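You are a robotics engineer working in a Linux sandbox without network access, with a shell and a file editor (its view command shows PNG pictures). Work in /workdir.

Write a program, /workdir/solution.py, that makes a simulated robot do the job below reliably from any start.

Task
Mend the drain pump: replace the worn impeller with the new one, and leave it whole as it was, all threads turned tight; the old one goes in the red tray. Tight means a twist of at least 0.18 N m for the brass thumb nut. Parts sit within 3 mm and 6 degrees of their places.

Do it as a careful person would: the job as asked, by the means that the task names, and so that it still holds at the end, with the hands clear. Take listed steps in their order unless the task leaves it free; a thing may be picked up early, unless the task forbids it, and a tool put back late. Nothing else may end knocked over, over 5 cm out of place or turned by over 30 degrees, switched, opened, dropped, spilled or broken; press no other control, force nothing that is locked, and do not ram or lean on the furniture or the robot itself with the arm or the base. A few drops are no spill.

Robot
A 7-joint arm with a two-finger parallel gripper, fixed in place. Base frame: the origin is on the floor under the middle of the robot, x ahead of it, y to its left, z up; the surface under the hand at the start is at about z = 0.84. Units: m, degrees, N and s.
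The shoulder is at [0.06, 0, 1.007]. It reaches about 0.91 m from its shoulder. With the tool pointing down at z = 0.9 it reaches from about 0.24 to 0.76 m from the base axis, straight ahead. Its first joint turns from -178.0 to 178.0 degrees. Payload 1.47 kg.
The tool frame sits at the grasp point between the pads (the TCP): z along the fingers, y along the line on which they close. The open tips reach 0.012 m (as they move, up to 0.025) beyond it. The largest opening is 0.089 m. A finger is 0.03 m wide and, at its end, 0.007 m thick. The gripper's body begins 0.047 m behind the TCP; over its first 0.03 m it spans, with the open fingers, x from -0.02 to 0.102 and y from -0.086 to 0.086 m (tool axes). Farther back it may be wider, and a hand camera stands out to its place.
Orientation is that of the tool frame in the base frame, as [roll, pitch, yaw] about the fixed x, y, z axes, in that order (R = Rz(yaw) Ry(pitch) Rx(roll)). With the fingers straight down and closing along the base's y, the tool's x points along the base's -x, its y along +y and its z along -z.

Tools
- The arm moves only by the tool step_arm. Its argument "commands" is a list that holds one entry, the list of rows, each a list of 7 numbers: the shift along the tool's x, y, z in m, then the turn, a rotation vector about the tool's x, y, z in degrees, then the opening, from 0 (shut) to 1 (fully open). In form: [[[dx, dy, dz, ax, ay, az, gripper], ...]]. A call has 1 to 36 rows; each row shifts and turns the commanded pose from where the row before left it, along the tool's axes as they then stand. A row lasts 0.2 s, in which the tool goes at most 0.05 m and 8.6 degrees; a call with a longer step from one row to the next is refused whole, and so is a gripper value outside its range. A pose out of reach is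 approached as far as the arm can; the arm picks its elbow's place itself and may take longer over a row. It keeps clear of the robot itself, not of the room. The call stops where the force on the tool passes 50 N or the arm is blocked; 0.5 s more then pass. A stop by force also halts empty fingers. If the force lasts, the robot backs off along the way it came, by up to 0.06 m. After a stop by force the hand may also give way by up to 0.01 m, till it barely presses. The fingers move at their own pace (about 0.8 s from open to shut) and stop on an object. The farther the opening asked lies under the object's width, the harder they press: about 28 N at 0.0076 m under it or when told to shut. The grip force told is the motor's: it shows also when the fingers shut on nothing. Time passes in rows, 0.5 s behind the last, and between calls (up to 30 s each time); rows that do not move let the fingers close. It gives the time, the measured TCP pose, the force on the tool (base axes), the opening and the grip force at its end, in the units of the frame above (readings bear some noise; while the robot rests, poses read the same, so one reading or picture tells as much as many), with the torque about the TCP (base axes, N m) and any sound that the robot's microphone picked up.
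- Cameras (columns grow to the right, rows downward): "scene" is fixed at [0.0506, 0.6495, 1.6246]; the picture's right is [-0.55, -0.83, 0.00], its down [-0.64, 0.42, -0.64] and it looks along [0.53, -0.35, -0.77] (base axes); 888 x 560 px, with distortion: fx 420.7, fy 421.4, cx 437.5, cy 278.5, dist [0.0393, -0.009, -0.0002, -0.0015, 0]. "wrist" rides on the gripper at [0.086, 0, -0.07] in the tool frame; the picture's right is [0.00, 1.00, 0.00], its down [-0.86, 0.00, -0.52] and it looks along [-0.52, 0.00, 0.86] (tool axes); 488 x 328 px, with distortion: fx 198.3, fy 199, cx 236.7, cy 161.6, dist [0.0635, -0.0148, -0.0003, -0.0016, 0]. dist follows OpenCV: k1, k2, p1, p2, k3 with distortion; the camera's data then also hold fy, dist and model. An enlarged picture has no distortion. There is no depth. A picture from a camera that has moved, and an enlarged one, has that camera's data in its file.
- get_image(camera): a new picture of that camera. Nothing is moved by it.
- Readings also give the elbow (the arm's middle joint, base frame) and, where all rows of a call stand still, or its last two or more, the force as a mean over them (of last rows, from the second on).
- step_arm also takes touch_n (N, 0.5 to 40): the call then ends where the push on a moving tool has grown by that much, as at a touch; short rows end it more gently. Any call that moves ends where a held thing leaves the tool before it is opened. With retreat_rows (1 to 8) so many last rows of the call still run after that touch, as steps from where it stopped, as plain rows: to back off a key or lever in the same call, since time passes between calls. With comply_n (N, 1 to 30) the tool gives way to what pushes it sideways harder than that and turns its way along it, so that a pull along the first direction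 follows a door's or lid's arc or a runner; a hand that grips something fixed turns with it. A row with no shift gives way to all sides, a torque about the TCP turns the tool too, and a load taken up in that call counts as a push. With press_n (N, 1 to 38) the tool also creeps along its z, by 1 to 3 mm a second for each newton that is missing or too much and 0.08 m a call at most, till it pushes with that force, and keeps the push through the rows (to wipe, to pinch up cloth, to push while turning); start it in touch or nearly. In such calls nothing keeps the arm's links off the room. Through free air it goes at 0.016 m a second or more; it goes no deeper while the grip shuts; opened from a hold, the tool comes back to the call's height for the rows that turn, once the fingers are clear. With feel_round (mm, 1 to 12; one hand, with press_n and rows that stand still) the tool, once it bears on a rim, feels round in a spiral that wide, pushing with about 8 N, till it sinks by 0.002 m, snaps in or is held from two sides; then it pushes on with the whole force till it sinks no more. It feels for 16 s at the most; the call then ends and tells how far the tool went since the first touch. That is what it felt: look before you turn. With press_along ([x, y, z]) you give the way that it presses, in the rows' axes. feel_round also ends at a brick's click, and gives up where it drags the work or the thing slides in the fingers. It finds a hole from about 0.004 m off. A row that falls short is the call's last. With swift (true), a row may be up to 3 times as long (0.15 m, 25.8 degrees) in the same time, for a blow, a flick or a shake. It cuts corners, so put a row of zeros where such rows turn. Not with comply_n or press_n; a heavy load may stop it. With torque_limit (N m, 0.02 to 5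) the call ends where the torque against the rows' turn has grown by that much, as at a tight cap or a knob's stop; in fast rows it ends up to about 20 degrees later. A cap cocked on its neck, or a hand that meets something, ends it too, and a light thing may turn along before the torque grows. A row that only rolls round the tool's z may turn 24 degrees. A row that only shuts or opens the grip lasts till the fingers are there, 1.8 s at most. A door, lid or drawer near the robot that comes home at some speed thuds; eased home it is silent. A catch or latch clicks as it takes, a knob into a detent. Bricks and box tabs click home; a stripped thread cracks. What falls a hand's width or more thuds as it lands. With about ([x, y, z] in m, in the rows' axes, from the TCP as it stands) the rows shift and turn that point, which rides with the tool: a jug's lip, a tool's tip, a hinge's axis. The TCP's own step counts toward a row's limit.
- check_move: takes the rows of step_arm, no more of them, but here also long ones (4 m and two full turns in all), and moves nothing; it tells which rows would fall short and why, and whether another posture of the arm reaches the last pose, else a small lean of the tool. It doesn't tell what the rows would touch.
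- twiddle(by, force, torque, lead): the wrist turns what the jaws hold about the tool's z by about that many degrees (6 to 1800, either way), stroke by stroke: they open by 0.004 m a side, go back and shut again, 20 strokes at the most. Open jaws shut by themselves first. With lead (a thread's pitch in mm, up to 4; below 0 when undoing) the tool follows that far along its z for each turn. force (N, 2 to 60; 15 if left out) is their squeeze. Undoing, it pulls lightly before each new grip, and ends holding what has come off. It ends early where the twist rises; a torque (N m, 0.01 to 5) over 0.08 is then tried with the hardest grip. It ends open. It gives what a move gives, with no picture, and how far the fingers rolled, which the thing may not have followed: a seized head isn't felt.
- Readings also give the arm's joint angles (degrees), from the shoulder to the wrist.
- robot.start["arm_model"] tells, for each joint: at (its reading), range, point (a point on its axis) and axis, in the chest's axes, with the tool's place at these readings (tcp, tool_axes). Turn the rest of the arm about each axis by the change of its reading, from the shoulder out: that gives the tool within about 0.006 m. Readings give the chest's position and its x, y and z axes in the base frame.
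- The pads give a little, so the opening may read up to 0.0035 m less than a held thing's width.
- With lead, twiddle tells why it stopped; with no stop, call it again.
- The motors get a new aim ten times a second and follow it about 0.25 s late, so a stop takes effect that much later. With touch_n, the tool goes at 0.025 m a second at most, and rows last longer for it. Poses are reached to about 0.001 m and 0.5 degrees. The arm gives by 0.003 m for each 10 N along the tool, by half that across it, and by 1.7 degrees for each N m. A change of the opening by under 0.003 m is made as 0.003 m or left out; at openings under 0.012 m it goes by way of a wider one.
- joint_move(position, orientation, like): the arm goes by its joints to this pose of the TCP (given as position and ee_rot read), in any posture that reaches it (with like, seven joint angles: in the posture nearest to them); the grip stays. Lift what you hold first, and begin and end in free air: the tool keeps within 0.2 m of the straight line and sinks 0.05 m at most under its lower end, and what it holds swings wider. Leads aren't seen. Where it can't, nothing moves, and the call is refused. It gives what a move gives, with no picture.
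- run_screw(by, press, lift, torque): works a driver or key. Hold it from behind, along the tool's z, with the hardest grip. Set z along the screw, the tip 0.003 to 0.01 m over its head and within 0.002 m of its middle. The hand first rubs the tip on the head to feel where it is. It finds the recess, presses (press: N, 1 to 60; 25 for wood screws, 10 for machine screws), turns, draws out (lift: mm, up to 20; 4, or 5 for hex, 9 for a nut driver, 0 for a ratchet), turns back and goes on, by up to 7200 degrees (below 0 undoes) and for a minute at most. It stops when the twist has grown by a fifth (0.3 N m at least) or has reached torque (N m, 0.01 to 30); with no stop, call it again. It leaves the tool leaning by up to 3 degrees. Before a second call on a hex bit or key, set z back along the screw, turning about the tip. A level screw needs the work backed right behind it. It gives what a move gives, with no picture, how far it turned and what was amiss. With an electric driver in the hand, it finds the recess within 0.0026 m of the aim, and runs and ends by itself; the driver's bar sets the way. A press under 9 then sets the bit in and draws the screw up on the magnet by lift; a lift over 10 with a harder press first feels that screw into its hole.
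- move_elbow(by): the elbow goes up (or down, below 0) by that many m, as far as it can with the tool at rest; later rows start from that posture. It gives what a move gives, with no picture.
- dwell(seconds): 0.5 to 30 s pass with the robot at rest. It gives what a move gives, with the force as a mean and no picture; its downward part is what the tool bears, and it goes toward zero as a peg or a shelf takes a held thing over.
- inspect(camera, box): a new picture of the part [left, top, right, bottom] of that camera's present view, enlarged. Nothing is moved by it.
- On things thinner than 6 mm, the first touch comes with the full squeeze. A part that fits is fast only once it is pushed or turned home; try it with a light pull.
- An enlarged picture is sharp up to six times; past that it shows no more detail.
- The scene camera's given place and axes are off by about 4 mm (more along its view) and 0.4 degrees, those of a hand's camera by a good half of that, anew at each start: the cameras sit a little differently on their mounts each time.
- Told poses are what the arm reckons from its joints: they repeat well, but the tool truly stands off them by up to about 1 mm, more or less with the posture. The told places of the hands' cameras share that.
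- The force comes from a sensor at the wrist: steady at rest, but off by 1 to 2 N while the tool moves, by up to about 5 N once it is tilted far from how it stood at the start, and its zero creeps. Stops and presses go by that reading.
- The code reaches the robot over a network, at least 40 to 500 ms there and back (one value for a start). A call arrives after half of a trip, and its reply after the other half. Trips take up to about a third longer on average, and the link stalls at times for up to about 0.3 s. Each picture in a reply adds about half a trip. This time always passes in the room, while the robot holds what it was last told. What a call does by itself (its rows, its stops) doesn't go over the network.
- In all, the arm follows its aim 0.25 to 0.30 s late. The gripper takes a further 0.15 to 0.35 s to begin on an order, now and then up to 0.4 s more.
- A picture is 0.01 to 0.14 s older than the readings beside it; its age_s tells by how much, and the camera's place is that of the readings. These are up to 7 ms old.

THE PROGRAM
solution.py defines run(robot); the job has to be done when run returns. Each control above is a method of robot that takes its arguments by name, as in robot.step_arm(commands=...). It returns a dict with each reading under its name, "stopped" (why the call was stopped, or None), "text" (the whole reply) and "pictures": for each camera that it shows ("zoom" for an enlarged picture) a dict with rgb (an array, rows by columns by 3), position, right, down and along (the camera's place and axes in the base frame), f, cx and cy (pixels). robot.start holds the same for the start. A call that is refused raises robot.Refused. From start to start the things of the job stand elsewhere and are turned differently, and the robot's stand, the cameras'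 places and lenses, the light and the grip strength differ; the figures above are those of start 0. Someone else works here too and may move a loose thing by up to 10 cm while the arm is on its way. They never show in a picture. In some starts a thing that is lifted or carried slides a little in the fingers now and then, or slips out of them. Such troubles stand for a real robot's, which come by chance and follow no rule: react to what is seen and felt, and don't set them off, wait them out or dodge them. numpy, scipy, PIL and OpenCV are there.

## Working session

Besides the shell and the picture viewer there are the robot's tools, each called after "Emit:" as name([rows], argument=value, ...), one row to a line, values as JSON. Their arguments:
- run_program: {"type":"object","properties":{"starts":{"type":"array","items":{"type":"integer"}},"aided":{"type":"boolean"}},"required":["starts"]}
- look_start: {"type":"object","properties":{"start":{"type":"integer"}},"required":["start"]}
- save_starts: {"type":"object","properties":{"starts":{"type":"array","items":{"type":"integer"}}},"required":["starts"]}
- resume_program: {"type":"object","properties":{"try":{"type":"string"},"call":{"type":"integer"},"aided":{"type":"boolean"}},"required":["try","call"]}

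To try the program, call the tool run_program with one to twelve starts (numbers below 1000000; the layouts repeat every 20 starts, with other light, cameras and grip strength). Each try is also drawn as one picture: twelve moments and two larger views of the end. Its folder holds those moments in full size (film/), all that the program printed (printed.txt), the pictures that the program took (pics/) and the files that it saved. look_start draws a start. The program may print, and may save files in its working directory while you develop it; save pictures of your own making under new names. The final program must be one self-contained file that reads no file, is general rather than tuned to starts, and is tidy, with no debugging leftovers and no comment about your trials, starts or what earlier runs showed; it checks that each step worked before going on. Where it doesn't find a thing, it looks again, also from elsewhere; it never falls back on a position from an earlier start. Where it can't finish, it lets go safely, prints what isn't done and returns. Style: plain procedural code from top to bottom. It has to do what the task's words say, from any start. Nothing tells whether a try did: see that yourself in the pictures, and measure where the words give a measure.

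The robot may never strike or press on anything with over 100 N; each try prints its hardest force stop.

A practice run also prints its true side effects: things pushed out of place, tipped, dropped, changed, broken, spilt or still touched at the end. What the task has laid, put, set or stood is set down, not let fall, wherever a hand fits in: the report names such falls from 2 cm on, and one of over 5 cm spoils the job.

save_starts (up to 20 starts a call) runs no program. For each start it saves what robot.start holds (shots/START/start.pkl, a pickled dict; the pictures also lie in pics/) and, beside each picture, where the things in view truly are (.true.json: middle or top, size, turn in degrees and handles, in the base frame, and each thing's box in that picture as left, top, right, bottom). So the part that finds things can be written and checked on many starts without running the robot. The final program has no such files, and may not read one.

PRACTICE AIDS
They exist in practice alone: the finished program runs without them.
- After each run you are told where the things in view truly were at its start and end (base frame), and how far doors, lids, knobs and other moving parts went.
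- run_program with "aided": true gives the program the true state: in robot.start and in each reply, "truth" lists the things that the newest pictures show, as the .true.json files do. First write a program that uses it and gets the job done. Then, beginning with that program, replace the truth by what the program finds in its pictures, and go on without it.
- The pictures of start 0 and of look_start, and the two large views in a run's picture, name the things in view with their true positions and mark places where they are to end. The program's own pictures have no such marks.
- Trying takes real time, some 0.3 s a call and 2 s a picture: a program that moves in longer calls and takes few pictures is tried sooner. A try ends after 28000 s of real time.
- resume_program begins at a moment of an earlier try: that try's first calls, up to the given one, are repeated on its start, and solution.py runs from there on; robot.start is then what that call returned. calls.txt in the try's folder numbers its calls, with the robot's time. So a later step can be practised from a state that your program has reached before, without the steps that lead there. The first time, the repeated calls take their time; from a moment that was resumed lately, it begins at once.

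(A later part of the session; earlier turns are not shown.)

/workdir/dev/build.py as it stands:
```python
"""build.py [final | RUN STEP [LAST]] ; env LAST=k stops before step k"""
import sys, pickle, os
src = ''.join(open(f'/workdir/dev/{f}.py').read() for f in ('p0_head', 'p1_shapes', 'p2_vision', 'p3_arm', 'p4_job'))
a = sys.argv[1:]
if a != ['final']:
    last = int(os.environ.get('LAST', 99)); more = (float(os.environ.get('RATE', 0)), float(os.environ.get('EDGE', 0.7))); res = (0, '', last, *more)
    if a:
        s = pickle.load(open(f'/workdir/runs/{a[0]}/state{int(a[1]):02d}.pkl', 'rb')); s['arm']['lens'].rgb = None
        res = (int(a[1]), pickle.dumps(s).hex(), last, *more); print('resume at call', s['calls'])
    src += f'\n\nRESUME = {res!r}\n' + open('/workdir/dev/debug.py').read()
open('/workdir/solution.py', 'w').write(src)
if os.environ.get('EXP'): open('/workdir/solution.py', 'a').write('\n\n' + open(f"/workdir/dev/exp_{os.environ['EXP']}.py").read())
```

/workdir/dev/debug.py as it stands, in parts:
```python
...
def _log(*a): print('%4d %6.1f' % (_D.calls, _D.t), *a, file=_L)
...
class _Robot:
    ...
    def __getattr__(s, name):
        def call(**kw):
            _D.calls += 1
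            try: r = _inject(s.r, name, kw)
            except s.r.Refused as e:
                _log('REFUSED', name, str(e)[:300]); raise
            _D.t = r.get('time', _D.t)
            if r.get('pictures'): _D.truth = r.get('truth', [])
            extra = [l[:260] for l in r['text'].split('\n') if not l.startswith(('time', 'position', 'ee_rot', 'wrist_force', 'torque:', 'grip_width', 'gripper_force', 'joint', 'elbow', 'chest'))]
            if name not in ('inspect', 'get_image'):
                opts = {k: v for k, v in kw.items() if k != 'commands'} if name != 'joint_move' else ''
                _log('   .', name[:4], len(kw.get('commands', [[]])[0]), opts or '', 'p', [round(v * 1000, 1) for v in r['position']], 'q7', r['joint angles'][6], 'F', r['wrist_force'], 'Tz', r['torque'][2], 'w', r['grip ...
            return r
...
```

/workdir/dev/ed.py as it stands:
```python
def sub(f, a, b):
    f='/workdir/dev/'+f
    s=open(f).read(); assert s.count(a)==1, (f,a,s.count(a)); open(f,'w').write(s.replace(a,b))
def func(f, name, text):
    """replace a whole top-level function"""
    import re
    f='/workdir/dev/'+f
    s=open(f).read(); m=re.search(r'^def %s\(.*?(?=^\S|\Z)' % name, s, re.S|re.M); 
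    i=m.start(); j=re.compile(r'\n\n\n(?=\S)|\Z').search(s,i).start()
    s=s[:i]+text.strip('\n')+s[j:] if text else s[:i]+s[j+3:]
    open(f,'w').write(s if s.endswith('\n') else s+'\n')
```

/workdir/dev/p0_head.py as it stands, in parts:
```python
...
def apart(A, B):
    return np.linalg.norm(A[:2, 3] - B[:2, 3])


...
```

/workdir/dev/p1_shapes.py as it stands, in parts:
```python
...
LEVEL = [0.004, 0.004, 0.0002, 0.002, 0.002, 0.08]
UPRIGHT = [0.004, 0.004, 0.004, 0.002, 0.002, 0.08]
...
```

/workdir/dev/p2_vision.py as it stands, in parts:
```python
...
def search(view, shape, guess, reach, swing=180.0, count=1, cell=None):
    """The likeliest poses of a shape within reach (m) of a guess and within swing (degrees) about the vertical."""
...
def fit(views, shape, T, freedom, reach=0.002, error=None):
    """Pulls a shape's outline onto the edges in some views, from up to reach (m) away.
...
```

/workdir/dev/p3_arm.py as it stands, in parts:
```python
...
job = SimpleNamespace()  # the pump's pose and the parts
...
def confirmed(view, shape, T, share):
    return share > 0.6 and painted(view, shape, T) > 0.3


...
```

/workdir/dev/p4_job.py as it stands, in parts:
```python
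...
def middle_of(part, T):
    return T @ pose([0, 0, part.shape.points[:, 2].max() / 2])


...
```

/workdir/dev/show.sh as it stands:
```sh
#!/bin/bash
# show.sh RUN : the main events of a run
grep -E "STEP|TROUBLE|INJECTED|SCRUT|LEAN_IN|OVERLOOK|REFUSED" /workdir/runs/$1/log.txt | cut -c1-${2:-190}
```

Emit:
run_program(starts=[0,7,8,9], aided=true)

```text
start 0: the program crashed; ended at 198 s after 98 calls; force stops 0; side effects: none; picture: runs/019_start0/film.png
truly, at the start (base frame, m): new impeller middle [0.56, 0.37, 0.852], turned -70.0 degrees; red pump gasket middle [0.58, 0.17, 0.921], turned -90.0 degrees; grey pump chamber middle [0.58, 0.168, 0.937], turned -90.0 degrees; cream wear plate middle [0.58, 0.17, 0.954], turned -90.0 degrees; blue pump cover middle [0.58, 0.17, 0.97], turned -90.0 degrees; brass thumb nut middle [0.58, 0.218, 0.973], turned -90.0 degrees; brass thumb nut middle [0.58, 0.122, 0.973], turned -90.0 degrees; pump scrap top [0.543, -0.032, 0.844], turned -70.0 degrees; red tray middle [0.543, -0.032, 0.852], turned -70.0 degrees; laundry card middle [0.53, -0.36, 0.84], turned -90.0 degrees; bag sealer arm middle [0.78, -0.307, 0.999], turned to -0.0 degrees (shut 0.0, open 24.0); lid middle [0.871, -0.199, 1.019], turned 101.0 degrees; bag sealer middle [0.715, -0.335, 0.89], turned -90.0 degrees; drain pump motor middle [0.58, 0.17, 0.905], turned -90.0 degrees
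truly, at the end (base frame, m): new impeller middle [0.56, 0.37, 0.852], turned -70.0 degrees; red pump gasket middle [0.58, 0.17, 0.921], turned -90.0 degrees; grey pump chamber middle [0.58, 0.168, 0.937], turned -90.0 degrees; cream wear plate middle [0.58, 0.17, 0.954], turned -90.0 degrees; blue pump cover middle [0.58, 0.17, 0.97], turned -90.0 degrees; brass thumb nut middle [0.486, 0.222, 0.852], turned 151.0 degrees; brass thumb nut middle [0.58, 0.122, 0.973], turned -90.0 degrees; pump scrap top [0.543, -0.032, 0.844], turned -70.0 degrees; drain pump motor middle [0.58, 0.17, 0.905], turned -90.0 degrees; green spares tray middle [0.56, 0.37, 0.847], turned -90.0 degrees; red tray middle [0.543, -0.032, 0.852], turned -70.0 degrees; press stud middle [0.68, 0.47, 0.842], turned 90.0 degrees; press stud middle [0.68, 0.505, 0.842], turned 90.0 degrees; sponge middle [0.83, 0.35, 0.856]; press stud middle [0.68, 0.54, 0.842], turned 90.0 degrees
truly, parts that move: bag sealer arm turns from 0 (shut) to 24 (open) degrees: -0 at the start, -0 to -0 on the way, -0 at the end; spray bottle trigger turns from 0 (shut) to 20 (open) degrees: -0 at the start, -0 to -0 on the way, -0 at the end; stud press lever turns from 0 (shut) to 38 (open) degrees: -0 at the start, -0 to -0 on the way, -0 at the end
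Trouble: the left nut slipped out of the fingers.
Traceback (most recent call last):
  File "solution.py", line 1394, in run
    if not attempt(action, *things):
           ~~~~~~~^^^^^^^^^^^^^^^^^
  File "solution.py", line 1504, in attempt
    return _attempt(action, *things)
  File "solution.py", line 1367, in attempt
    action(*things)
    ~~~~~~^^^^^^^^^
  File "solution.py", line 1069, in park
    recover(part)
    ~~~~~~~^^^^^^
  File "solution.py", line 916, in recover
    stand_up(part, T)
    ~~~~~~~~^^^^^^^^^
  File "solution.py", line 878, in stand_up
    if lean_in(tool, part, width + PLAY, 0.025):
       ~~~~~~~^^^^^^^^^^^^^^^^^^^^^^^^^^^^^^^^^
  File "solution.py", line 1490, in lean_in
    ok = _lean_in(tool, part, opening, short)
  File "solution.py", line 857, in lean_in
    if 'short' in arm.robot.check_move(commands=[rows])['text']:
                  ~~~~~~~~~~~~~~~~~~~~^^^^^^^^^^^^^^^^^
  File "solution.py", line 1454, in call
    _log('   .', name[:4], len(kw.get('commands', [[]])[0]), opts or '', 'p', [round(v * 1000, 1) for v in r['position']], 'q7', r['joint angles'][6], 'F', r['wrist_force'], 'Tz', r['torque'][2], 'w', r['grip_width'], 'STOP' if r['stopped'] else '', extra or '')
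                                                                                                           ~^^^^^^^^^^^^
KeyError: 'position'

start 7: the program crashed; ended at 202 s after 98 calls; force stops 0; side effects: none; picture: runs/019_start7/film.png
truly, at the start (base frame, m): new impeller middle [0.56, 0.42, 0.852], turned -70.0 degrees; red pump gasket middle [0.58, 0.22, 0.921], turned -90.0 degrees; grey pump chamber middle [0.58, 0.218, 0.937], turned -90.0 degrees; cream wear plate middle [0.58, 0.22, 0.954], turned -90.0 degrees; blue pump cover middle [0.58, 0.22, 0.97], turned -90.0 degrees; brass thumb nut middle [0.58, 0.268, 0.973], turned -90.0 degrees; brass thumb nut middle [0.58, 0.172, 0.973], turned -90.0 degrees; pump scrap top [0.551, 0.007, 0.844], turned -104.0 degrees; drain pump motor middle [0.58, 0.22, 0.905], turned -90.0 degrees
truly, at the end (base frame, m): 
truly, parts that move: spray bottle trigger turns from 0 (shut) to 20 (open) degrees: -0 at the start, -0 to -0 on the way, -0 at the end; stud press lever turns from 0 (shut) to 38 (open) degrees: -0 at the start, -0 to -0 on the way, -0 at the end; bag sealer arm turns from 0 (shut) to 24 (open) degrees: -0 at the start, -0 to -0 on the way, -0 at the end
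Trouble: the left nut slipped out of the fingers.
Traceback (most recent call last):
  File "solution.py", line 1394, in run
    if not attempt(action, *things):
           ~~~~~~~^^^^^^^^^^^^^^^^^
  File "solution.py", line 1504, in attempt
    return _attempt(action, *things)
  File "solution.py", line 1367, in attempt
    action(*things)
    ~~~~~~^^^^^^^^^
  File "solution.py", line 1069, in park
    recover(part)
    ~~~~~~~^^^^^^
  File "solution.py", line 916, in recover
    stand_up(part, T)
    ~~~~~~~~^^^^^^^^^
  File "solution.py", line 878, in stand_up
    if lean_in(tool, part, width + PLAY, 0.025):
       ~~~~~~~^^^^^^^^^^^^^^^^^^^^^^^^^^^^^^^^^
  File "solution.py", line 1490, in lean_in
    ok = _lean_in(tool, part, opening, short)
  File "solution.py", line 857, in lean_in
    if 'short' in arm.robot.check_move(commands=[rows])['text']:
                  ~~~~~~~~~~~~~~~~~~~~^^^^^^^^^^^^^^^^^
  File "solution.py", line 1454, in call
    _log('   .', name[:4], len(kw.get('commands', [[]])[0]), opts or '', 'p', [round(v * 1000, 1) for v in r['position']], 'q7', r['joint angles'][6], 'F', r['wrist_force'], 'Tz', r['torque'][2], 'w', r['grip_width'], 'STOP' if r['stopped'] else '', extra or '')
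                                                                                                           ~^^^^^^^^^^^^
KeyError: 'position'

start 8: the program crashed; ended at 405 s after 173 calls; force stops 0; side effects: none; picture: runs/019_start8/film.png
truly, at the start (base frame, m): new impeller middle [0.51, 0.47, 0.852], turned -70.0 degrees; red pump gasket middle [0.53, 0.27, 0.921], turned -90.0 degrees; grey pump chamber middle [0.53, 0.267, 0.937], turned -90.0 degrees; cream wear plate middle [0.53, 0.27, 0.954], turned -90.0 degrees; blue pump cover middle [0.53, 0.27, 0.97], turned -90.0 degrees; brass thumb nut middle [0.53, 0.318, 0.973], turned -90.0 degrees; brass thumb nut middle [0.53, 0.222, 0.973], turned -90.0 degrees; pump scrap top [0.457, 0.067, 0.844], turned -78.0 degrees; drain pump motor middle [0.53, 0.27, 0.905], turned -90.0 degrees; red tray middle [0.457, 0.067, 0.852], turned -78.0 degrees; green spares tray middle [0.51, 0.47, 0.847], turned -90.0 degrees
truly, at the end (base frame, m): new impeller middle [0.51, 0.47, 0.852], turned -70.0 degrees; red pump gasket middle [0.53, 0.27, 0.921], turned -90.0 degrees; grey pump chamber middle [0.53, 0.267, 0.937], turned -90.0 degrees; cream wear plate middle [0.53, 0.27, 0.954], turned -90.0 degrees; blue pump cover middle [0.53, 0.27, 0.97], turned -90.0 degrees; brass thumb nut middle [0.392, 0.329, 0.851], turned 138.0 degrees; brass thumb nut middle [0.53, 0.222, 0.973], turned -90.0 degrees; pump scrap top [0.457, 0.067, 0.844], turned -78.0 degrees; drain pump motor middle [0.53, 0.27, 0.905], turned -90.0 degrees; green spares tray middle [0.51, 0.47, 0.847], turned -90.0 degrees; red tray middle [0.457, 0.067, 0.852], turned -78.0 degrees; press stud middle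 [0.63, 0.57, 0.842], turned 90.0 degrees; press stud middle [0.63, 0.605, 0.842], turned 90.0 degrees; press stud middle [0.63, 0.64, 0.842], turned 90.0 degrees; sponge middle [0.78, 0.45, 0.856]; stud press lever middle [0.706, 0.66, 1.162], turned to -0.0 degrees (shut 0.0, open 38.0)
truly, parts that move: spray bottle trigger turns from 0 (shut) to 20 (open) degrees: -0 at the start, -0 to -0 on the way, -0 at the end; stud press lever turns from 0 (shut) to 38 (open) degrees: -0 at the start, -0 to -0 on the way, -0 at the end; bag sealer arm turns from 0 (shut) to 24 (open) degrees: -0 at the start, -0 to -0 on the way, -0 at the end; bag sealer time dial turns from 0 (shut) to 120 (open) degrees: 0 at the start, 0 to 0 on the way, 0 at the end
Trouble: the pump is nowhere to be seen.
Trouble: the pump is nowhere to be seen.
Trouble: the pump is nowhere to be seen.
Trouble: the pump is nowhere to be seen.
Trouble: the pump is nowhere to be seen.
Trouble: the left nut slipped out of the fingers.
Traceback (most recent call last):
  File "solution.py", line 1394, in run
    if not attempt(action, *things):
           ~~~~~~~^^^^^^^^^^^^^^^^^
  File "solution.py", line 1504, in attempt
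    return _attempt(action, *things)
  File "solution.py", line 1367, in attempt
    action(*things)
    ~~~~~~^^^^^^^^^
  File "solution.py", line 1069, in park
    recover(part)
    ~~~~~~~^^^^^^
  File "solution.py", line 916, in recover
    stand_up(part, T)
    ~~~~~~~~^^^^^^^^^
  File "solution.py", line 878, in stand_up
    if lean_in(tool, part, width + PLAY, 0.025):
       ~~~~~~~^^^^^^^^^^^^^^^^^^^^^^^^^^^^^^^^^
  File "solution.py", line 1490, in lean_in
    ok = _lean_in(tool, part, opening, short)
  File "solution.py", line 857, in lean_in
    if 'short' in arm.robot.check_move(commands=[rows])['text']:
                  ~~~~~~~~~~~~~~~~~~~~^^^^^^^^^^^^^^^^^
  File "solution.py", line 1454, in call
    _log('   .', name[:4], len(kw.get('commands', [[]])[0]), opts or '', 'p', [round(v * 1000, 1) for v in r['position']], 'q7', r['joint angles'][6], 'F', r['wrist_force'], 'Tz', r['torque'][2], 'w', r['grip_width'], 'STOP' if r['stopped'] else '', extra or '')
                                                                                                           ~^^^^^^^^^^^^
KeyError: 'position'

start 9: the program crashed; ended at 754 s after 251 calls; force stops 0; side effects: pump nut on the floor; picture: runs/019_start9/film.png
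truly, at the start (base frame, m): new impeller middle [0.61, 0.37, 0.852], turned -70.0 degrees; red pump gasket middle [0.63, 0.17, 0.921], turned -90.0 degrees; grey pump chamber middle [0.63, 0.168, 0.937], turned -90.0 degrees; cream wear plate middle [0.63, 0.17, 0.954], turned -90.0 degrees; blue pump cover middle [0.63, 0.17, 0.97], turned -90.0 degrees; brass thumb nut middle [0.63, 0.218, 0.973], turned -90.0 degrees; brass thumb nut middle [0.63, 0.122, 0.973], turned -90.0 degrees; pump scrap top [0.627, -0.027, 0.844], turned -78.0 degrees; red tray middle [0.627, -0.027, 0.852], turned -78.0 degrees; laundry card middle [0.58, -0.36, 0.84], turned -90.0 degrees
truly, at the end (base frame, m): new impeller middle [0.61, 0.37, 0.852], turned -70.0 degrees; red pump gasket middle [0.63, 0.17, 0.921], turned -90.0 degrees; grey pump chamber middle [0.63, 0.168, 0.937], turned -90.0 degrees; cream wear plate middle [0.63, 0.17, 0.954], turned -90.0 degrees; blue pump cover middle [0.63, 0.17, 0.97], turned -90.0 degrees; brass thumb nut middle [0.63, 0.122, 0.973], turned -90.0 degrees; pump scrap top [0.627, -0.027, 0.844], turned -78.0 degrees; drain pump motor middle [0.63, 0.17, 0.905], turned -90.0 degrees; red tray middle [0.627, -0.027, 0.852], turned -78.0 degrees; drain pump leaflet middle [0.93, 0.076, 0.973], turned -89.0 degrees; green spares tray middle [0.61, 0.37, 0.847], turned -90.0 degrees; sponge middle [0.88, 0.35, 0.856]; spray bottle trigger middle [1.0, 0.334, 1.065], turned to -0.0 degrees (shut 0.0, open 20.0); press stud middle [0.73, 0.47, 0.842], turned 90.0 degrees
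truly, parts that move: spray bottle trigger turns from 0 (shut) to 20 (open) degrees: -0 at the start, -0 to -0 on the way, -0 at the end; stud press lever turns from 0 (shut) to 38 (open) degrees: -0 at the start, -0 to -0 on the way, -0 at the end; bag sealer arm turns from 0 (shut) to 24 (open) degrees: -0 at the start, -0 to -0 on the way, -0 at the end; stud press ram slides from 0 (shut) to 46 (open) mm: -0 at the start, -0 to -0 on the way, -0 at the end; bag sealer time dial turns from 0 (shut) to 120 (open) degrees: 0 at the start, 0 to 0 on the way, 0 at the end
Trouble: the left nut slipped out of the fingers.
Trouble: the left nut is nowhere to be seen.
Trouble: the left nut is nowhere to be seen.
Traceback (most recent call last):
  File "solution.py", line 1394, in run
    if not attempt(action, *things):
           ~~~~~~~^^^^^^^^^^^^^^^^^
  File "solution.py", line 1504, in attempt
    return _attempt(action, *things)
  File "solution.py", line 1367, in attempt
    action(*things)
    ~~~~~~^^^^^^^^^
  File "solution.py", line 1069, in park
    recover(part)
    ~~~~~~~^^^^^^
  File "solution.py", line 916, in recover
    stand_up(part, T)
    ~~~~~~~~^^^^^^^^^
  File "solution.py", line 878, in stand_up
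    if lean_in(tool, part, width + PLAY, 0.025):
       ~~~~~~~^^^^^^^^^^^^^^^^^^^^^^^^^^^^^^^^^
  File "solution.py", line 1490, in lean_in
    ok = _lean_in(tool, part, opening, short)
  File "solution.py", line 857, in lean_in
    if 'short' in arm.robot.check_move(commands=[rows])['text']:
                  ~~~~~~~~~~~~~~~~~~~~^^^^^^^^^^^^^^^^^
  File "solution.py", line 1454, in call
    _log('   .', name[:4], len(kw.get('commands', [[]])[0]), opts or '', 'p', [round(v * 1000, 1) for v in r['position']], 'q7', r['joint angles'][6], 'F', r['wrist_force'], 'Tz', r['torque'][2], 'w', r['grip_width'], 'STOP' if r['stopped'] else '', extra or '')
                                                                                                           ~^^^^^^^^^^^^
KeyError: 'position'
```

```bash
cd /workdir/dev && python - <<'E'
from ed import sub
sub('debug.py', "if name not in ('inspect', 'get_image'):", "if name == 'check_move': _log('   check', r['text'][:200].replace('\\n', ' '))\n            elif name not in ('inspect', 'get_image'):")
E
for s in 0 7 9; do ./show.sh 019_start$s; echo; done; head -50 ../runs/019_start8/log.txt | cut -c1-200
```

```text
   0    0.0 STEP 0 survey [] cpu 0
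  18   34.3 STEP 1 park ['left nut'] cpu 3
  83  143.6 INJECTED left nut (-96.4 64.8 182.9 | 0.1 l0.0)
  83  150.7 TROUBLE the left nut slipped out of the fingers
  87  155.3 OVERLOOK [-97 65 5 | y0 tilt 0] 87
  93  172.0 SCRUT left nut guess [-92 54 24 | y-109 tilt 164] got [-94 60 6 | y-90 tilt 53] mid [-94 52 12 | y-90 tilt 53] TRUE ['[-94.  52.  12.] t54', '[  0. -48. 133.] t0'] from 87 cpu 20

   0    0.0 STEP 0 survey [] cpu 0
  18   35.3 STEP 1 park ['left nut'] cpu 3
  83  145.5 INJECTED left nut (-89.5 63.5 183.1 | 0.1 l0.0)
  83  152.8 TROUBLE the left nut slipped out of the fingers
  87  157.0 OVERLOOK [-89 64 5 | y0 tilt 0] 87
  93  172.9 SCRUT left nut guess [-129 101 25 | y-76 tilt 132] got [-129 90 20 | y162 tilt 178] mid [-130 90 10 | y162 tilt 178] TRUE [] from 87 cpu 21

   0    0.0 STEP 0 survey [] cpu 0
  18   32.1 STEP 1 park ['left nut'] cpu 3
  90  137.5 INJECTED left nut (-71.9 60.4 181.8 | -0.0 l0.0)
  90  143.2 TROUBLE the left nut slipped out of the fingers
  94  147.5 OVERLOOK [-71 61 5 | y-0 tilt 0] 94
  96  152.4 OVERLOOK [0 48 123 | y0 tilt 0] 96
 102  171.6 SCRUT left nut guess [2 -46 127 | y-96 tilt 4] got None mid  TRUE ['[-1015.    78.  -826.] t90', '[  1. -47. 133.] t0'] from 96 cpu 18
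 108  197.5 SCRUT left nut guess [12 95 135 | y-1 tilt 100] got None mid  TRUE ['[-1015.    78.  -826.] t90', '[  1. -47. 133.] t0'] from 102 cpu 12
 110  213.4 OVERLOOK [0 48 132 | y0 tilt 0] 110
 116  232.3 SCRUT left nut guess [3 -46 127 | y-0 tilt 6] got None mid  TRUE ['[-1015.    78.  -826.] t90', '[  1. -47. 133.] t0'] from 110 cpu 19
 118  252.6 OVERLOOK [20 0 5 | y0 tilt 0] 118
 124  267.0 SCRUT left nut guess [24 -106 15 | y-82 tilt 68] got None mid  TRUE ['[-1015.    78.  -826.] t90', '[  1. -47. 133.] t0'] from 118 cpu 11
 130  289.2 SCRUT left nut guess [27 -136 19 | y96 tilt 113] got None mid  TRUE ['[-1015.    78.  -826.] t90', '[  1. -47. 133.] t0'] from 124 cpu 12
 132  303.3 OVERLOOK [-200 0 5 | y0 tilt 0] 132
 134  309.1 OVERLOOK [20 220 5 | y0 tilt 0] 134
 136  314.6 OVERLOOK [-200 220 5 | y0 tilt 0] 136
 138  320.9 OVERLOOK [200 0 5 | y0 tilt 0] 138
 140  326.2 OVERLOOK [20 -220 5 | y0 tilt 0] 140
 146  341.4 SCRUT left nut guess [45 -336 13 | y-89 tilt 70] got None mid  TRUE ['[-1015.    78.  -826.] t90', '[  1. -47. 133.] t0'] from 140 cpu 12
 148  356.2 OVERLOOK [-200 -220 5 | y0 tilt 0] 148
 150  363.4 OVERLOOK [200 220 5 | y0 tilt 0] 150
 152  369.7 OVERLOOK [200 -220 5 | y0 tilt 0] 152
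 158  385.3 SCRUT left nut guess [62 -337 12 | y-90 tilt 67] got None mid  TRUE ['[-1015.    78.  -826.] t90', '[  1. -47. 133.] t0'] from 152 cpu 11
 158  385.3 TROUBLE the left nut is nowhere to be seen
 160  400.0 OVERLOOK [-71 61 5 | y-0 tilt 0] 160
 162  405.6 OVERLOOK [0 48 123 | y0 tilt 0] 162
 168  424.6 SCRUT left nut guess [3 -47 126 | y-0 tilt 5] got None mid  TRUE ['[-1015.    78.  -826.] t90', '[  1. -47. 133.] t0'] from 162 cpu 17
 174  450.6 SCRUT left nut guess [13 104 135 | y-3 tilt 100] got None mid  TRUE ['[-1015.    78.  -826.] t90', '[  1. -47. 133.] t0'] from 168 cpu 11
 176  467.1 OVERLOOK [0 48 132 | y0 tilt 0] 176
 182  486.1 SCRUT left nut guess [3 -46 127 | y-0 tilt 5] got None mid  TRUE ['[-1015.    78.  -826.] t90', '[  1. -47. 133.] t0'] from 176 cpu 20
 188  513.5 SCRUT left nut guess [13 95 140 | y-1 tilt 100] got None mid  TRUE ['[-1015.    78.  -826.] t90', '[  1. -47. 133.] t0'] from 182 cpu 11
 190  529.3 OVERLOOK [20 0 5 | y0 tilt 0] 190
 196  547.8 SCRUT left nut guess [-38 -109 18 | y-76 tilt 71] got None mid  TRUE ['[-1015.    78.  -826.] t90', '[  1. -47. 133.] t0'] from 190 cpu 11
 202  569.7 SCRUT left nut guess [23 -108 13 | y-80 tilt 69] got None mid  TRUE ['[-1015.    78.  -826.] t90', '[  1. -47. 133.] t0'] from 196 cpu 12
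 204  583.6 OVERLOOK [-200 0 5 | y0 tilt 0] 204
 206  590.0 OVERLOOK [20 220 5 | y0 tilt 0] 206
 208  596.2 OVERLOOK [-200 220 5 | y0 tilt 0] 208
 214  611.9 SCRUT left nut guess [-328 225 11 | y180 tilt 58] got None mid  TRUE ['[-1015.    78.  -826.] t90', '[  1. -47. 133.] t0'] from 208 cpu 12
 216  627.1 OVERLOOK [200 0 5 | y0 tilt 0] 216
 218  632.5 OVERLOOK [20 -220 5 | y0 tilt 0] 218
 224  647.8 SCRUT left nut guess [46 -335 14 | y-90 tilt 69] got None mid  TRUE ['[-1015.    78.  -826.] t90', '[  1. -47. 133.] t0'] from 218 cpu 11
 230  670.6 SCRUT left nut guess [48 -108 18 | y91 tilt 67] got None mid  TRUE ['[-1015.    78.  -826.] t90', '[  1. -47. 133.] t0'] from 224 cpu 11
 232  684.1 OVERLOOK [-200 -220 5 | y0 tilt 0] 232
 234  691.4 OVERLOOK [200 220 5 | y0 tilt 0] 234
 236  697.6 OVERLOOK [200 -220 5 | y0 tilt 0] 236
 236  697.6 TROUBLE the left nut is nowhere to be seen
 238  704.2 OVERLOOK [-71 61 5 | y-0 tilt 0] 238
 240  709.1 OVERLOOK [0 48 123 | y0 tilt 0] 240
 246  728.1 SCRUT left nut guess [3 -47 126 | y-0 tilt 5] got [-9 -46 128 | y13 tilt 46] mid [-2 -47 135 | y13 tilt 46] TRUE ['[-1015.    78.  -826.] t90', '[  1. -47. 133.] t0'] from 240 cp

   0    0.0 STEP 0 survey [] cpu 0
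   1    0.0   fit motor U (529.3 270.7 837.0 | 0.1 l0.0) q0.86 p0.97 TRUE [0.53, 0.27] [0.84, 0.969] y0.0 t0 
   1    0.0   fit motor U (531.5 298.4 840.0 | 5.8 l0.0) q0.44 p0.56 TRUE [0.53, 0.27] [0.84, 0.969] y0.0 t0 
   1    0.0   fit motor U (528.7 247.6 839.8 | 0.2 l0.0) q0.40 p0.66 TRUE [0.53, 0.27] [0.84, 0.969] y0.0 t0 
   1    0.0   fit motor U (528.0 222.5 839.5 | 0.3 l0.0) q0.41 p0.50 TRUE [0.53, 0.27] [0.84, 0.969] y0.0 t0 
   2    6.4    . join 0  p [529.5, 270.0, 1140.3] q7 29.8 F [-0.1, 0.3, -0.4] Tz -0.01 w 0.0889  
   3    6.4   fit motor U (530.2 270.0 836.2 | 0.1 l0.1) q0.74 p0.99 TRUE [0.53, 0.27] [0.84, 0.969] y0.0 t0 
   3    6.4   fit motor U (530.2 270.0 836.2 | 0.1 l0.1) q0.74 p0.99 TRUE [0.53, 0.27] [0.84, 0.969] y0.0 t0 
   3    6.4   fit motor L (530.6 269.7 839.8 | -0.1 l0.2) q0.58 p1.00 TRUE [0.53, 0.27] [0.84, 0.969] y0.0 t0 
   4    9.6    . step 8  p [550.5, 0.9, 1220.6] q7 -1.8 F [-0.3, 0.1, 0.3] Tz -0.01 w 0.0889  
   5    9.6   fit motor U (614.3 -164.3 839.8 | 0.0 l0.0) q0.17 p0.87 TRUE [0.53, 0.27] [0.84, 0.969] y0.0 t0 
   5    9.6   fit motor U (614.5 -185.9 840.7 | 0.1 l0.0) q0.09 p0.87 TRUE [0.53, 0.27] [0.84, 0.969] y0.0 t0 
   5    9.6   fit motor U (634.0 -163.7 839.6 | 0.2 l0.0) q0.12 p0.89 TRUE [0.53, 0.27] [0.84, 0.969] y0.0 t0 
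   5    9.6   fit motor U (530.7 219.0 834.4 | 0.6 l0.0) q0.47 p0.40 TRUE [0.53, 0.27] [0.84, 0.969] y0.0 t0 
   6   13.7    . step 9  p [450.1, 315.9, 1219.5] q7 5.1 F [-0.2, 0.1, -0.1] Tz 0.01 w 0.0889  
   7   13.7   fit motor U (531.0 270.2 836.7 | 0.2 l0.1) q0.83 p1.00 TRUE [0.53, 0.27] [0.84, 0.969] y0.0 t0 
   7   13.7   fit motor U (530.8 291.7 838.2 | 0.2 l0.1) q0.37 p0.72 TRUE [0.53, 0.27] [0.84, 0.969] y0.0 t0 
   7   13.7   fit motor U (527.4 323.4 841.6 | 3.4 l0.0) q0.38 p0.60 TRUE [0.53, 0.27] [0.84, 0.969] y0.0 t0 
   7   13.7   fit motor U (531.1 241.9 838.1 | 0.2 l0.0) q0.25 p0.75 TRUE [0.53, 0.27] [0.84, 0.969] y0.0 t0 
   8   17.3    . join 0  p [530.8, 270.4, 1140.1] q7 29.9 F [0.2, -0.1, -0.4] Tz -0.01 w 0.0889  
   9   17.3   fit motor U (530.4 269.7 836.3 | 0.1 l0.1) q0.73 p1.00 TRUE [0.53, 0.27] [0.84, 0.969] y0.0 t0 
   9   17.3   fit motor U (530.4 269.7 836.3 | 0.1 l0.1) q0.73 p1.00 TRUE [0.53, 0.27] [0.84, 0.969] y0.0 t0 
   9   17.3   fit motor L (530.8 269.4 839.8 | -0.2 l0.2) q0.57 p1.00 TRUE [0.53, 0.27] [0.84, 0.969] y0.0 t0 
  10   22.0    . step 15  p [450.0, -315.3, 1221.4] q7 -10.0 F [0.3, 0.1, -0.3] Tz 0.01 w 0.0889  
  11   22.0   fit motor U (576.3 -246.1 838.2 | -12.7 l0.0) q0.15 p0.36  
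  11   22.0   fit motor U (625.8 -250.9 839.7 | 0.3 l0.0) q0.31 p0.76  
  11   22.0   fit motor U (565.0 -223.7 839.1 | -0.3 l0.0) q0.16 p0.34  
  11   22.0   fit motor U (625.6 -218.9 839.9 | -0.1 l0.0) q0.23 p0.75  
  12   29.4    . step 22  p [186.0, 499.2, 1218.4] q7 14.4 F [-0.4, 0.5, -0.3] Tz 0.0 w 0.0889  
  13   29.4   fit motor U (157.3 524.5 843.7 | 160.7 l0.0) q0.34 p0.00  
  13   29.4   fit motor U (111.2 453.0 829.5 | -0.4 l0.1) q0.47 p0.00  
  13   29.4   fit motor U (151.7 436.1 840.4 | 154.7 l0.0) q0.40 p0.00  
  13   29.4   fit motor U (153.1 497.4 838.8 | 156.7 l0.0) q0.40 p0.00  
  14   37.4    . step 25  p [185.6, -498.2, 1219.5] q7 11.6 F [-0.5, 0.2, -0.5] Tz 0.0 w 0.0889  
  15   37.4   fit motor U (377.9 -479.6 840.0 | 2.9 l0.0) q0.18 p0.17  
  15   37.4   fit motor U (269.3 -465.6 838.4 | 0.1 l0.0) q0.32 p0.09  
  15   37.4   fit motor U (335.7 -416.6 840.0 | -3.2 l0.0) q0.17 p0.13  
  15   37.4   fit motor U (319.5 -465.2 835.8 | -17.1 l0.0) q0.27 p0.13  
  15   37.4 TROUBLE the pump is nowhere to be seen
  16   37.4   fit motor U (529.2 270.9 837.3 | 0.0 l0.0) q0.85 p0.97  
  16   37.4   fit motor U (861.0 -363.5 839.2 | 13.1 l0.0) q0.46 p0.59  
  16   37.4   fit motor U (819.2 -378.2 839.6 | 35.9 l0.0) q0.37 p0.60  
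  16   37.4   fit motor U (679.7 -174.1 839.0 | 10.4 l0.0) q0.36 p0.35  
  17   43.9    . join 0  p [528.5, 271.5, 1139.1] q7 29.8 F [-0.2, 0.3, -0.8] Tz 0.0 w 0.0889  
  18   43.9   fit motor U (530.0 270.1 834.1 | 0.1 l0.1) q0.71 p0.97 TRUE [0.53, 0.27] [0.84, 0.969] y0.0 t0 
  18   43.9   fit motor U (530.7 269.5 836.3 | 0.2 l0.1) q0.73 p1.00 TRUE [0.53, 0.27] [0.84, 0.969] y0.0 t0 
  18   43.9   fit motor L (531.0 269.4 839.8 | -0.1 l0.2) q0.59 p1.00 TRUE [0.53, 0.27] [0.84, 0.969] y0.0 t0 
  19   47.1    . step 8  p [549.6, -1.0, 1218.5] q7 -1.8 F [0.2, 0.4, 0.2] Tz 0.0 w 0.0889  
  20   47.1   fit motor U (614.3 -163.8 839.8 | 0.1 l0.0) q0.18 p0.86 TRUE [0.53, 0.27] [0.84, 0.969] y0.0 t0 
  20   47.1   fit motor U (614.5 -188.0 840.5 | 0.2 l0.0) q0.09 p0.86 TRUE [0.53, 0.27] [0.84, 0.969] y0.0 t0 
```

```bash
cd /workdir/dev && python - <<'E'
from ed import sub, func
func('p2_vision.py','ranked', open('p2_vision.py').read().split('def ranked')[1].split('\n\n\n')[0].join(['def ranked','']))
func('p3_arm.py','recognise','''
def recognise(view, shape, guess, reach, swing):
    """The pose of an upright thing near a guess, or None; it keeps its height unless that is plainly off."""
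    starts = guess, search(view, shape, guess, reach, swing)[0]
    start, T, share = max([(start, *fit([view], shape, start, UPRIGHT)[:2]) for start in starts], key=lambda f: f[2])
    if abs(T[2, 3] - guess[2, 3]) < 0.0045:
        level, level_share, _ = fit([view], shape, start, LEVEL)
        if confirmed(view, shape, level, level_share):
            return level
    return T if confirmed(view, shape, T, share) else None
''')
func('p4_job.py','is_twin','''
def is_twin(part, T):
    """Whether what was seen at T is the other nut."""
    others = [job.pump @ p.seat if p.mounted else p.pose for p in job.parts if p.shape is part.shape and p is not part]
    return any(apart(middle_of(part, T), other) < 0.015 for other in others)
''')
E
RATE=1 EDGE=0.85 LAST=8 python build.py && cd .. && python -c "import solution" && rm -f log.txt
```

```text
(no output)
```

Emit:
run_program(starts=[0,7,8,10], aided=true)

```text
start 0: the program ran to its end; ended at 8750 s after 1452 calls; force stops 0; side effects: none; picture: runs/020_start0/film.png
truly, at the start (base frame, m): new impeller middle [0.56, 0.37, 0.852], turned -70.0 degrees; red pump gasket middle [0.58, 0.17, 0.921], turned -90.0 degrees; grey pump chamber middle [0.58, 0.168, 0.937], turned -90.0 degrees; cream wear plate middle [0.58, 0.17, 0.954], turned -90.0 degrees; blue pump cover middle [0.58, 0.17, 0.97], turned -90.0 degrees; brass thumb nut middle [0.58, 0.218, 0.973], turned -90.0 degrees; brass thumb nut middle [0.58, 0.122, 0.973], turned -90.0 degrees; pump scrap top [0.543, -0.032, 0.844], turned -70.0 degrees; red tray middle [0.543, -0.032, 0.852], turned -70.0 degrees; laundry card middle [0.53, -0.36, 0.84], turned -90.0 degrees; bag sealer arm middle [0.78, -0.307, 0.999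], turned to -0.0 degrees (shut 0.0, open 24.0); lid middle [0.871, -0.199, 1.019], turned 101.0 degrees; bag sealer middle [0.715, -0.335, 0.89], turned -90.0 degrees; drain pump motor middle [0.58, 0.17, 0.905], turned -90.0 degrees
truly, at the end (base frame, m): new impeller middle [0.56, 0.37, 0.852], turned -70.0 degrees; red pump gasket middle [0.58, 0.17, 0.921], turned -90.0 degrees; grey pump chamber middle [0.521, 0.236, 0.881], turned -82.0 degrees; cream wear plate middle [0.319, 0.233, 0.843], turned -78.0 degrees; yellow shaft cap middle [0.58, 0.17, 0.944], turned -90.0 degrees; brass thumb nut middle [0.487, 0.224, 0.851], turned 140.0 degrees; brass thumb nut middle [0.42, 0.18, 0.85], turned 133.0 degrees; worn impeller middle [0.58, 0.17, 0.929], turned -90.0 degrees; pump scrap top [0.544, -0.034, 0.844], turned -70.0 degrees; drain pump motor middle [0.58, 0.17, 0.905], turned -90.0 degrees; green spares tray middle [0.56, 0.37, 0.847], turned -90.0 degrees; red tray middle [0.544, -0.034, 0.852], turned -70.0 degrees; press stud middle [0.68, 0.47, 0.842], turned 90.0 degrees; press stud middle [0.68, 0.505, 0.842], turned 90.0 degrees
truly, parts that move: bag sealer arm turns from 0 (shut) to 24 (open) degrees: -0 at the start, -0 to -0 on the way, -0 at the end; spray bottle trigger turns from 0 (shut) to 20 (open) degrees: -0 at the start, -0 to -0 on the way, -0 at the end; stud press lever turns from 0 (shut) to 38 (open) degrees: -0 at the start, -0 to -0 on the way, -0 at the end; stud press ram slides from 0 (shut) to 46 (open) mm: -0 at the start, -0 to -0 on the way, -0 at the end; bag sealer time dial turns from 0 (shut) to 120 (open) degrees: 0 at the start, 0 to 0 on the way, 0 at the end
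Trouble: the left nut slipped out of the fingers.
Trouble: the right nut slipped out of the fingers.
Trouble: the hand met something on its way.
Trouble: the hand met something on its way.
Trouble: the fingers do not get round the right nut.
Trouble: the hand met something on its way.
Trouble: the cover slipped out of the fingers.
Trouble: the wear plate slipped out of the fingers.
Trouble: the chamber slipped out of the fingers.
Trouble: the chamber is nowhere to be seen.
Trouble: the fingers did not close on the chamber.
Trouble: the chamber is nowhere to be seen.
Trouble: the chamber is nowhere to be seen.
Trouble: the chamber is nowhere to be seen.
Trouble: the chamber is nowhere to be seen.
Trouble: the chamber is nowhere to be seen.
Trouble: the chamber is nowhere to be seen.
Trouble: the chamber is nowhere to be seen.
Not done: take off the chamber; take off the cap; put the worn impeller in the red tray; fit the new impeller; push on the cap; put back the chamber; put back the wear plate; put back the cover; screw on the left nut; screw on the right nut; tighten the left nut; tighten the right nut; check the pump.

start 7: the program ran to its end; ended at 4458 s after 1360 calls; force stops 0; side effects: pump nose on the floor; picture: runs/020_start7/film.png
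truly, at the start (base frame, m): new impeller middle [0.56, 0.42, 0.852], turned -70.0 degrees; red pump gasket middle [0.58, 0.22, 0.921], turned -90.0 degrees; grey pump chamber middle [0.58, 0.218, 0.937], turned -90.0 degrees; cream wear plate middle [0.58, 0.22, 0.954], turned -90.0 degrees; blue pump cover middle [0.58, 0.22, 0.97], turned -90.0 degrees; brass thumb nut middle [0.58, 0.268, 0.973], turned -90.0 degrees; brass thumb nut middle [0.58, 0.172, 0.973], turned -90.0 degrees; pump scrap top [0.551, 0.007, 0.844], turned -104.0 degrees; drain pump motor middle [0.58, 0.22, 0.905], turned -90.0 degrees
truly, at the end (base frame, m): new impeller middle [0.56, 0.42, 0.852], turned -70.0 degrees; red pump gasket middle [0.579, 0.22, 0.921], turned -90.0 degrees; grey pump chamber middle [0.336, 0.361, 0.853], turned -78.0 degrees; cream wear plate middle [0.387, 0.27, 0.843], turned -93.0 degrees; blue pump cover middle [0.482, 0.127, 0.853], turned 132.0 degrees; brass thumb nut middle [0.44, 0.333, 0.85], turned -90.0 degrees; brass thumb nut middle [0.42, 0.126, 0.85], turned -21.0 degrees; worn impeller middle [0.58, 0.22, 0.929], turned -90.0 degrees; pump scrap top [0.551, 0.007, 0.844], turned -104.0 degrees; bag sealer arm middle [0.78, -0.257, 0.999], turned to -0.0 degrees (shut 0.0, open 24.0); lid middle [0.925, -0.142, 1.019], turned 104.0 degrees; red tray middle [0.551, 0.007, 0.852], turned -104.0 degrees; hand wash bottle middle [0.925, -0.142, 0.934], turned 104.0 degrees; bag sealer middle [0.715, -0.285, 0.89], turned -90.0 degrees; drain pump leaflet middle [0.912, 0.125, 0.973], turned -91.0 degrees; lid middle [1.009, -0.142, 1.009], turned 93.0 degrees
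truly, parts that move: spray bottle trigger turns from 0 (shut) to 20 (open) degrees: -0 at the start, -0 to -0 on the way, -0 at the end; stud press lever turns from 0 (shut) to 38 (open) degrees: -0 at the start, -0 to -0 on the way, -0 at the end; bag sealer arm turns from 0 (shut) to 24 (open) degrees: -0 at the start, -0 to -0 on the way, -0 at the end; stud press ram slides from 0 (shut) to 46 (open) mm: -0 at the start, -0 to -0 on the way, -0 at the end; bag sealer time dial turns from 0 (shut) to 120 (open) degrees: 0 at the start, 0 to 0 on the way, 0 at the end
Trouble: the left nut slipped out of the fingers.
Trouble: the fingers did not close on the left nut.
Trouble: the fingers did not close on the left nut.
Trouble: the fingers did not close on the left nut.
Trouble: the fingers did not close on the left nut.
Trouble: the fingers did not close on the left nut.
Trouble: the fingers did not close on the left nut.
Trouble: the right nut slipped out of the fingers.
Trouble: the cover slipped out of the fingers.
Trouble: the wear plate slipped out of the fingers.
Trouble: the chamber slipped out of the fingers.
Trouble: the cap slipped out of the fingers.
Trouble: the cap is nowhere to be seen.
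Trouble: the cap is nowhere to be seen.
Trouble: the cap is nowhere to be seen.
Trouble: the cap is nowhere to be seen.
Trouble: the cap is nowhere to be seen.
Trouble: the cap is nowhere to be seen.
Trouble: the cap is nowhere to be seen.
Trouble: the cap is nowhere to be seen.
Trouble: the cap is nowhere to be seen.
Not done: take off the cap; put the worn impeller in the red tray; fit the new impeller; push on the cap; put back the chamber; put back the wear plate; put back the cover; screw on the left nut; screw on the right nut; tighten the left nut; tighten the right nut; check the pump.

start 8: the program ran to its end; ended at 1838 s after 581 calls; force stops 0; side effects: none; picture: runs/020_start8/film.png
truly, at the start (base frame, m): new impeller middle [0.51, 0.47, 0.852], turned -70.0 degrees; red pump gasket middle [0.53, 0.27, 0.921], turned -90.0 degrees; grey pump chamber middle [0.53, 0.267, 0.937], turned -90.0 degrees; cream wear plate middle [0.53, 0.27, 0.954], turned -90.0 degrees; blue pump cover middle [0.53, 0.27, 0.97], turned -90.0 degrees; brass thumb nut middle [0.53, 0.318, 0.973], turned -90.0 degrees; brass thumb nut middle [0.53, 0.222, 0.973], turned -90.0 degrees; pump scrap top [0.457, 0.067, 0.844], turned -78.0 degrees; drain pump motor middle [0.53, 0.27, 0.905], turned -90.0 degrees; red tray middle [0.457, 0.067, 0.852], turned -78.0 degrees; green spares tray middle [0.51, 0.47, 0.847], turned -90.0 degrees
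truly, at the end (base frame, m): new impeller middle [0.51, 0.471, 0.852], turned -70.0 degrees; red pump gasket middle [0.528, 0.269, 0.921], turned -90.0 degrees; grey pump chamber middle [0.353, 0.445, 0.853], turned 155.0 degrees; cream wear plate middle [0.388, 0.272, 0.843], turned -107.0 degrees; blue pump cover middle [0.319, 0.127, 0.853], turned -87.0 degrees; yellow shaft cap middle [0.431, 0.37, 0.846], turned 63.0 degrees; brass thumb nut middle [0.39, 0.342, 0.85], turned 83.0 degrees; brass thumb nut middle [0.389, 0.175, 0.85], turned -25.0 degrees; worn impeller middle [0.458, 0.067, 0.852], turned -78.0 degrees; pump scrap top [0.457, 0.067, 0.844], turned -78.0 degrees; red tray middle [0.457, 0.067, 0.852], turned -78.0 degrees; drain pump motor middle [0.528, 0.269, 0.905], turned -90.0 degrees; laundry card middle [0.48, -0.26, 0.84], turned -90.0 degrees; hand wash bottle middle [0.811, -0.103, 0.934], turned 85.0 degrees; bag sealer arm middle [0.73, -0.208, 0.999], turned to -0.0 degrees (shut 0.0, open 24.0); drain pump leaflet middle [0.855, 0.172, 0.973], turned -90.0 degrees
truly, parts that move: spray bottle trigger turns from 0 (shut) to 20 (open) degrees: -0 at the start, -0 to -0 on the way, -0 at the end; stud press lever turns from 0 (shut) to 38 (open) degrees: -0 at the start, -0 to -0 on the way, -0 at the end; bag sealer arm turns from 0 (shut) to 24 (open) degrees: -0 at the start, -0 to -0 on the way, -0 at the end; stud press ram slides from 0 (shut) to 46 (open) mm: -0 at the start, -0 to -0 on the way, -0 at the end
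Trouble: the left nut slipped out of the fingers.
Trouble: the right nut slipped out of the fingers.
Trouble: the hand met something on its way.
Trouble: the cover slipped out of the fingers.
Trouble: the wear plate slipped out of the fingers.
Trouble: the chamber slipped out of the fingers.
Trouble: the cap slipped out of the fingers.
Trouble: the fingers do not get round the cap.
The pump is mended.

start 10: the program ran to its end; ended at 1808 s after 632 calls; force stops 0; side effects: none; picture: runs/020_start10/film.png
truly, at the start (base frame, m): new impeller middle [0.61, 0.32, 0.852], turned -70.0 degrees; red pump gasket middle [0.63, 0.12, 0.921], turned -90.0 degrees; grey pump chamber middle [0.63, 0.118, 0.937], turned -90.0 degrees; cream wear plate middle [0.63, 0.12, 0.954], turned -90.0 degrees; blue pump cover middle [0.63, 0.12, 0.97], turned -90.0 degrees; brass thumb nut middle [0.63, 0.168, 0.973], turned -90.0 degrees; brass thumb nut middle [0.63, 0.072, 0.973], turned -90.0 degrees; pump scrap top [0.616, -0.071, 0.844], turned -99.0 degrees
truly, at the end (base frame, m): 
truly, parts that move: spray bottle trigger turns from 0 (shut) to 20 (open) degrees: -0 at the start, -0 to -0 on the way, -0 at the end; stud press lever turns from 0 (shut) to 38 (open) degrees: -0 at the start, -0 to -0 on the way, -0 at the end; bag sealer arm turns from 0 (shut) to 24 (open) degrees: -0 at the start, -0 to -0 on the way, -0 at the end; stud press ram slides from 0 (shut) to 46 (open) mm: -0 at the start, -0 to -0 on the way, -0 at the end
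Trouble: the left nut slipped out of the fingers.
Trouble: the right nut slipped out of the fingers.
Trouble: the fingers did not close on the right nut.
Trouble: the fingers did not close on the right nut.
Trouble: the fingers did not close on the right nut.
Trouble: the fingers did not close on the right nut.
Trouble: the cover slipped out of the fingers.
Trouble: the wear plate slipped out of the fingers.
Trouble: the chamber slipped out of the fingers.
Trouble: the cap slipped out of the fingers.
Trouble: the worn impeller slipped out of the fingers.
The pump is mended.
```

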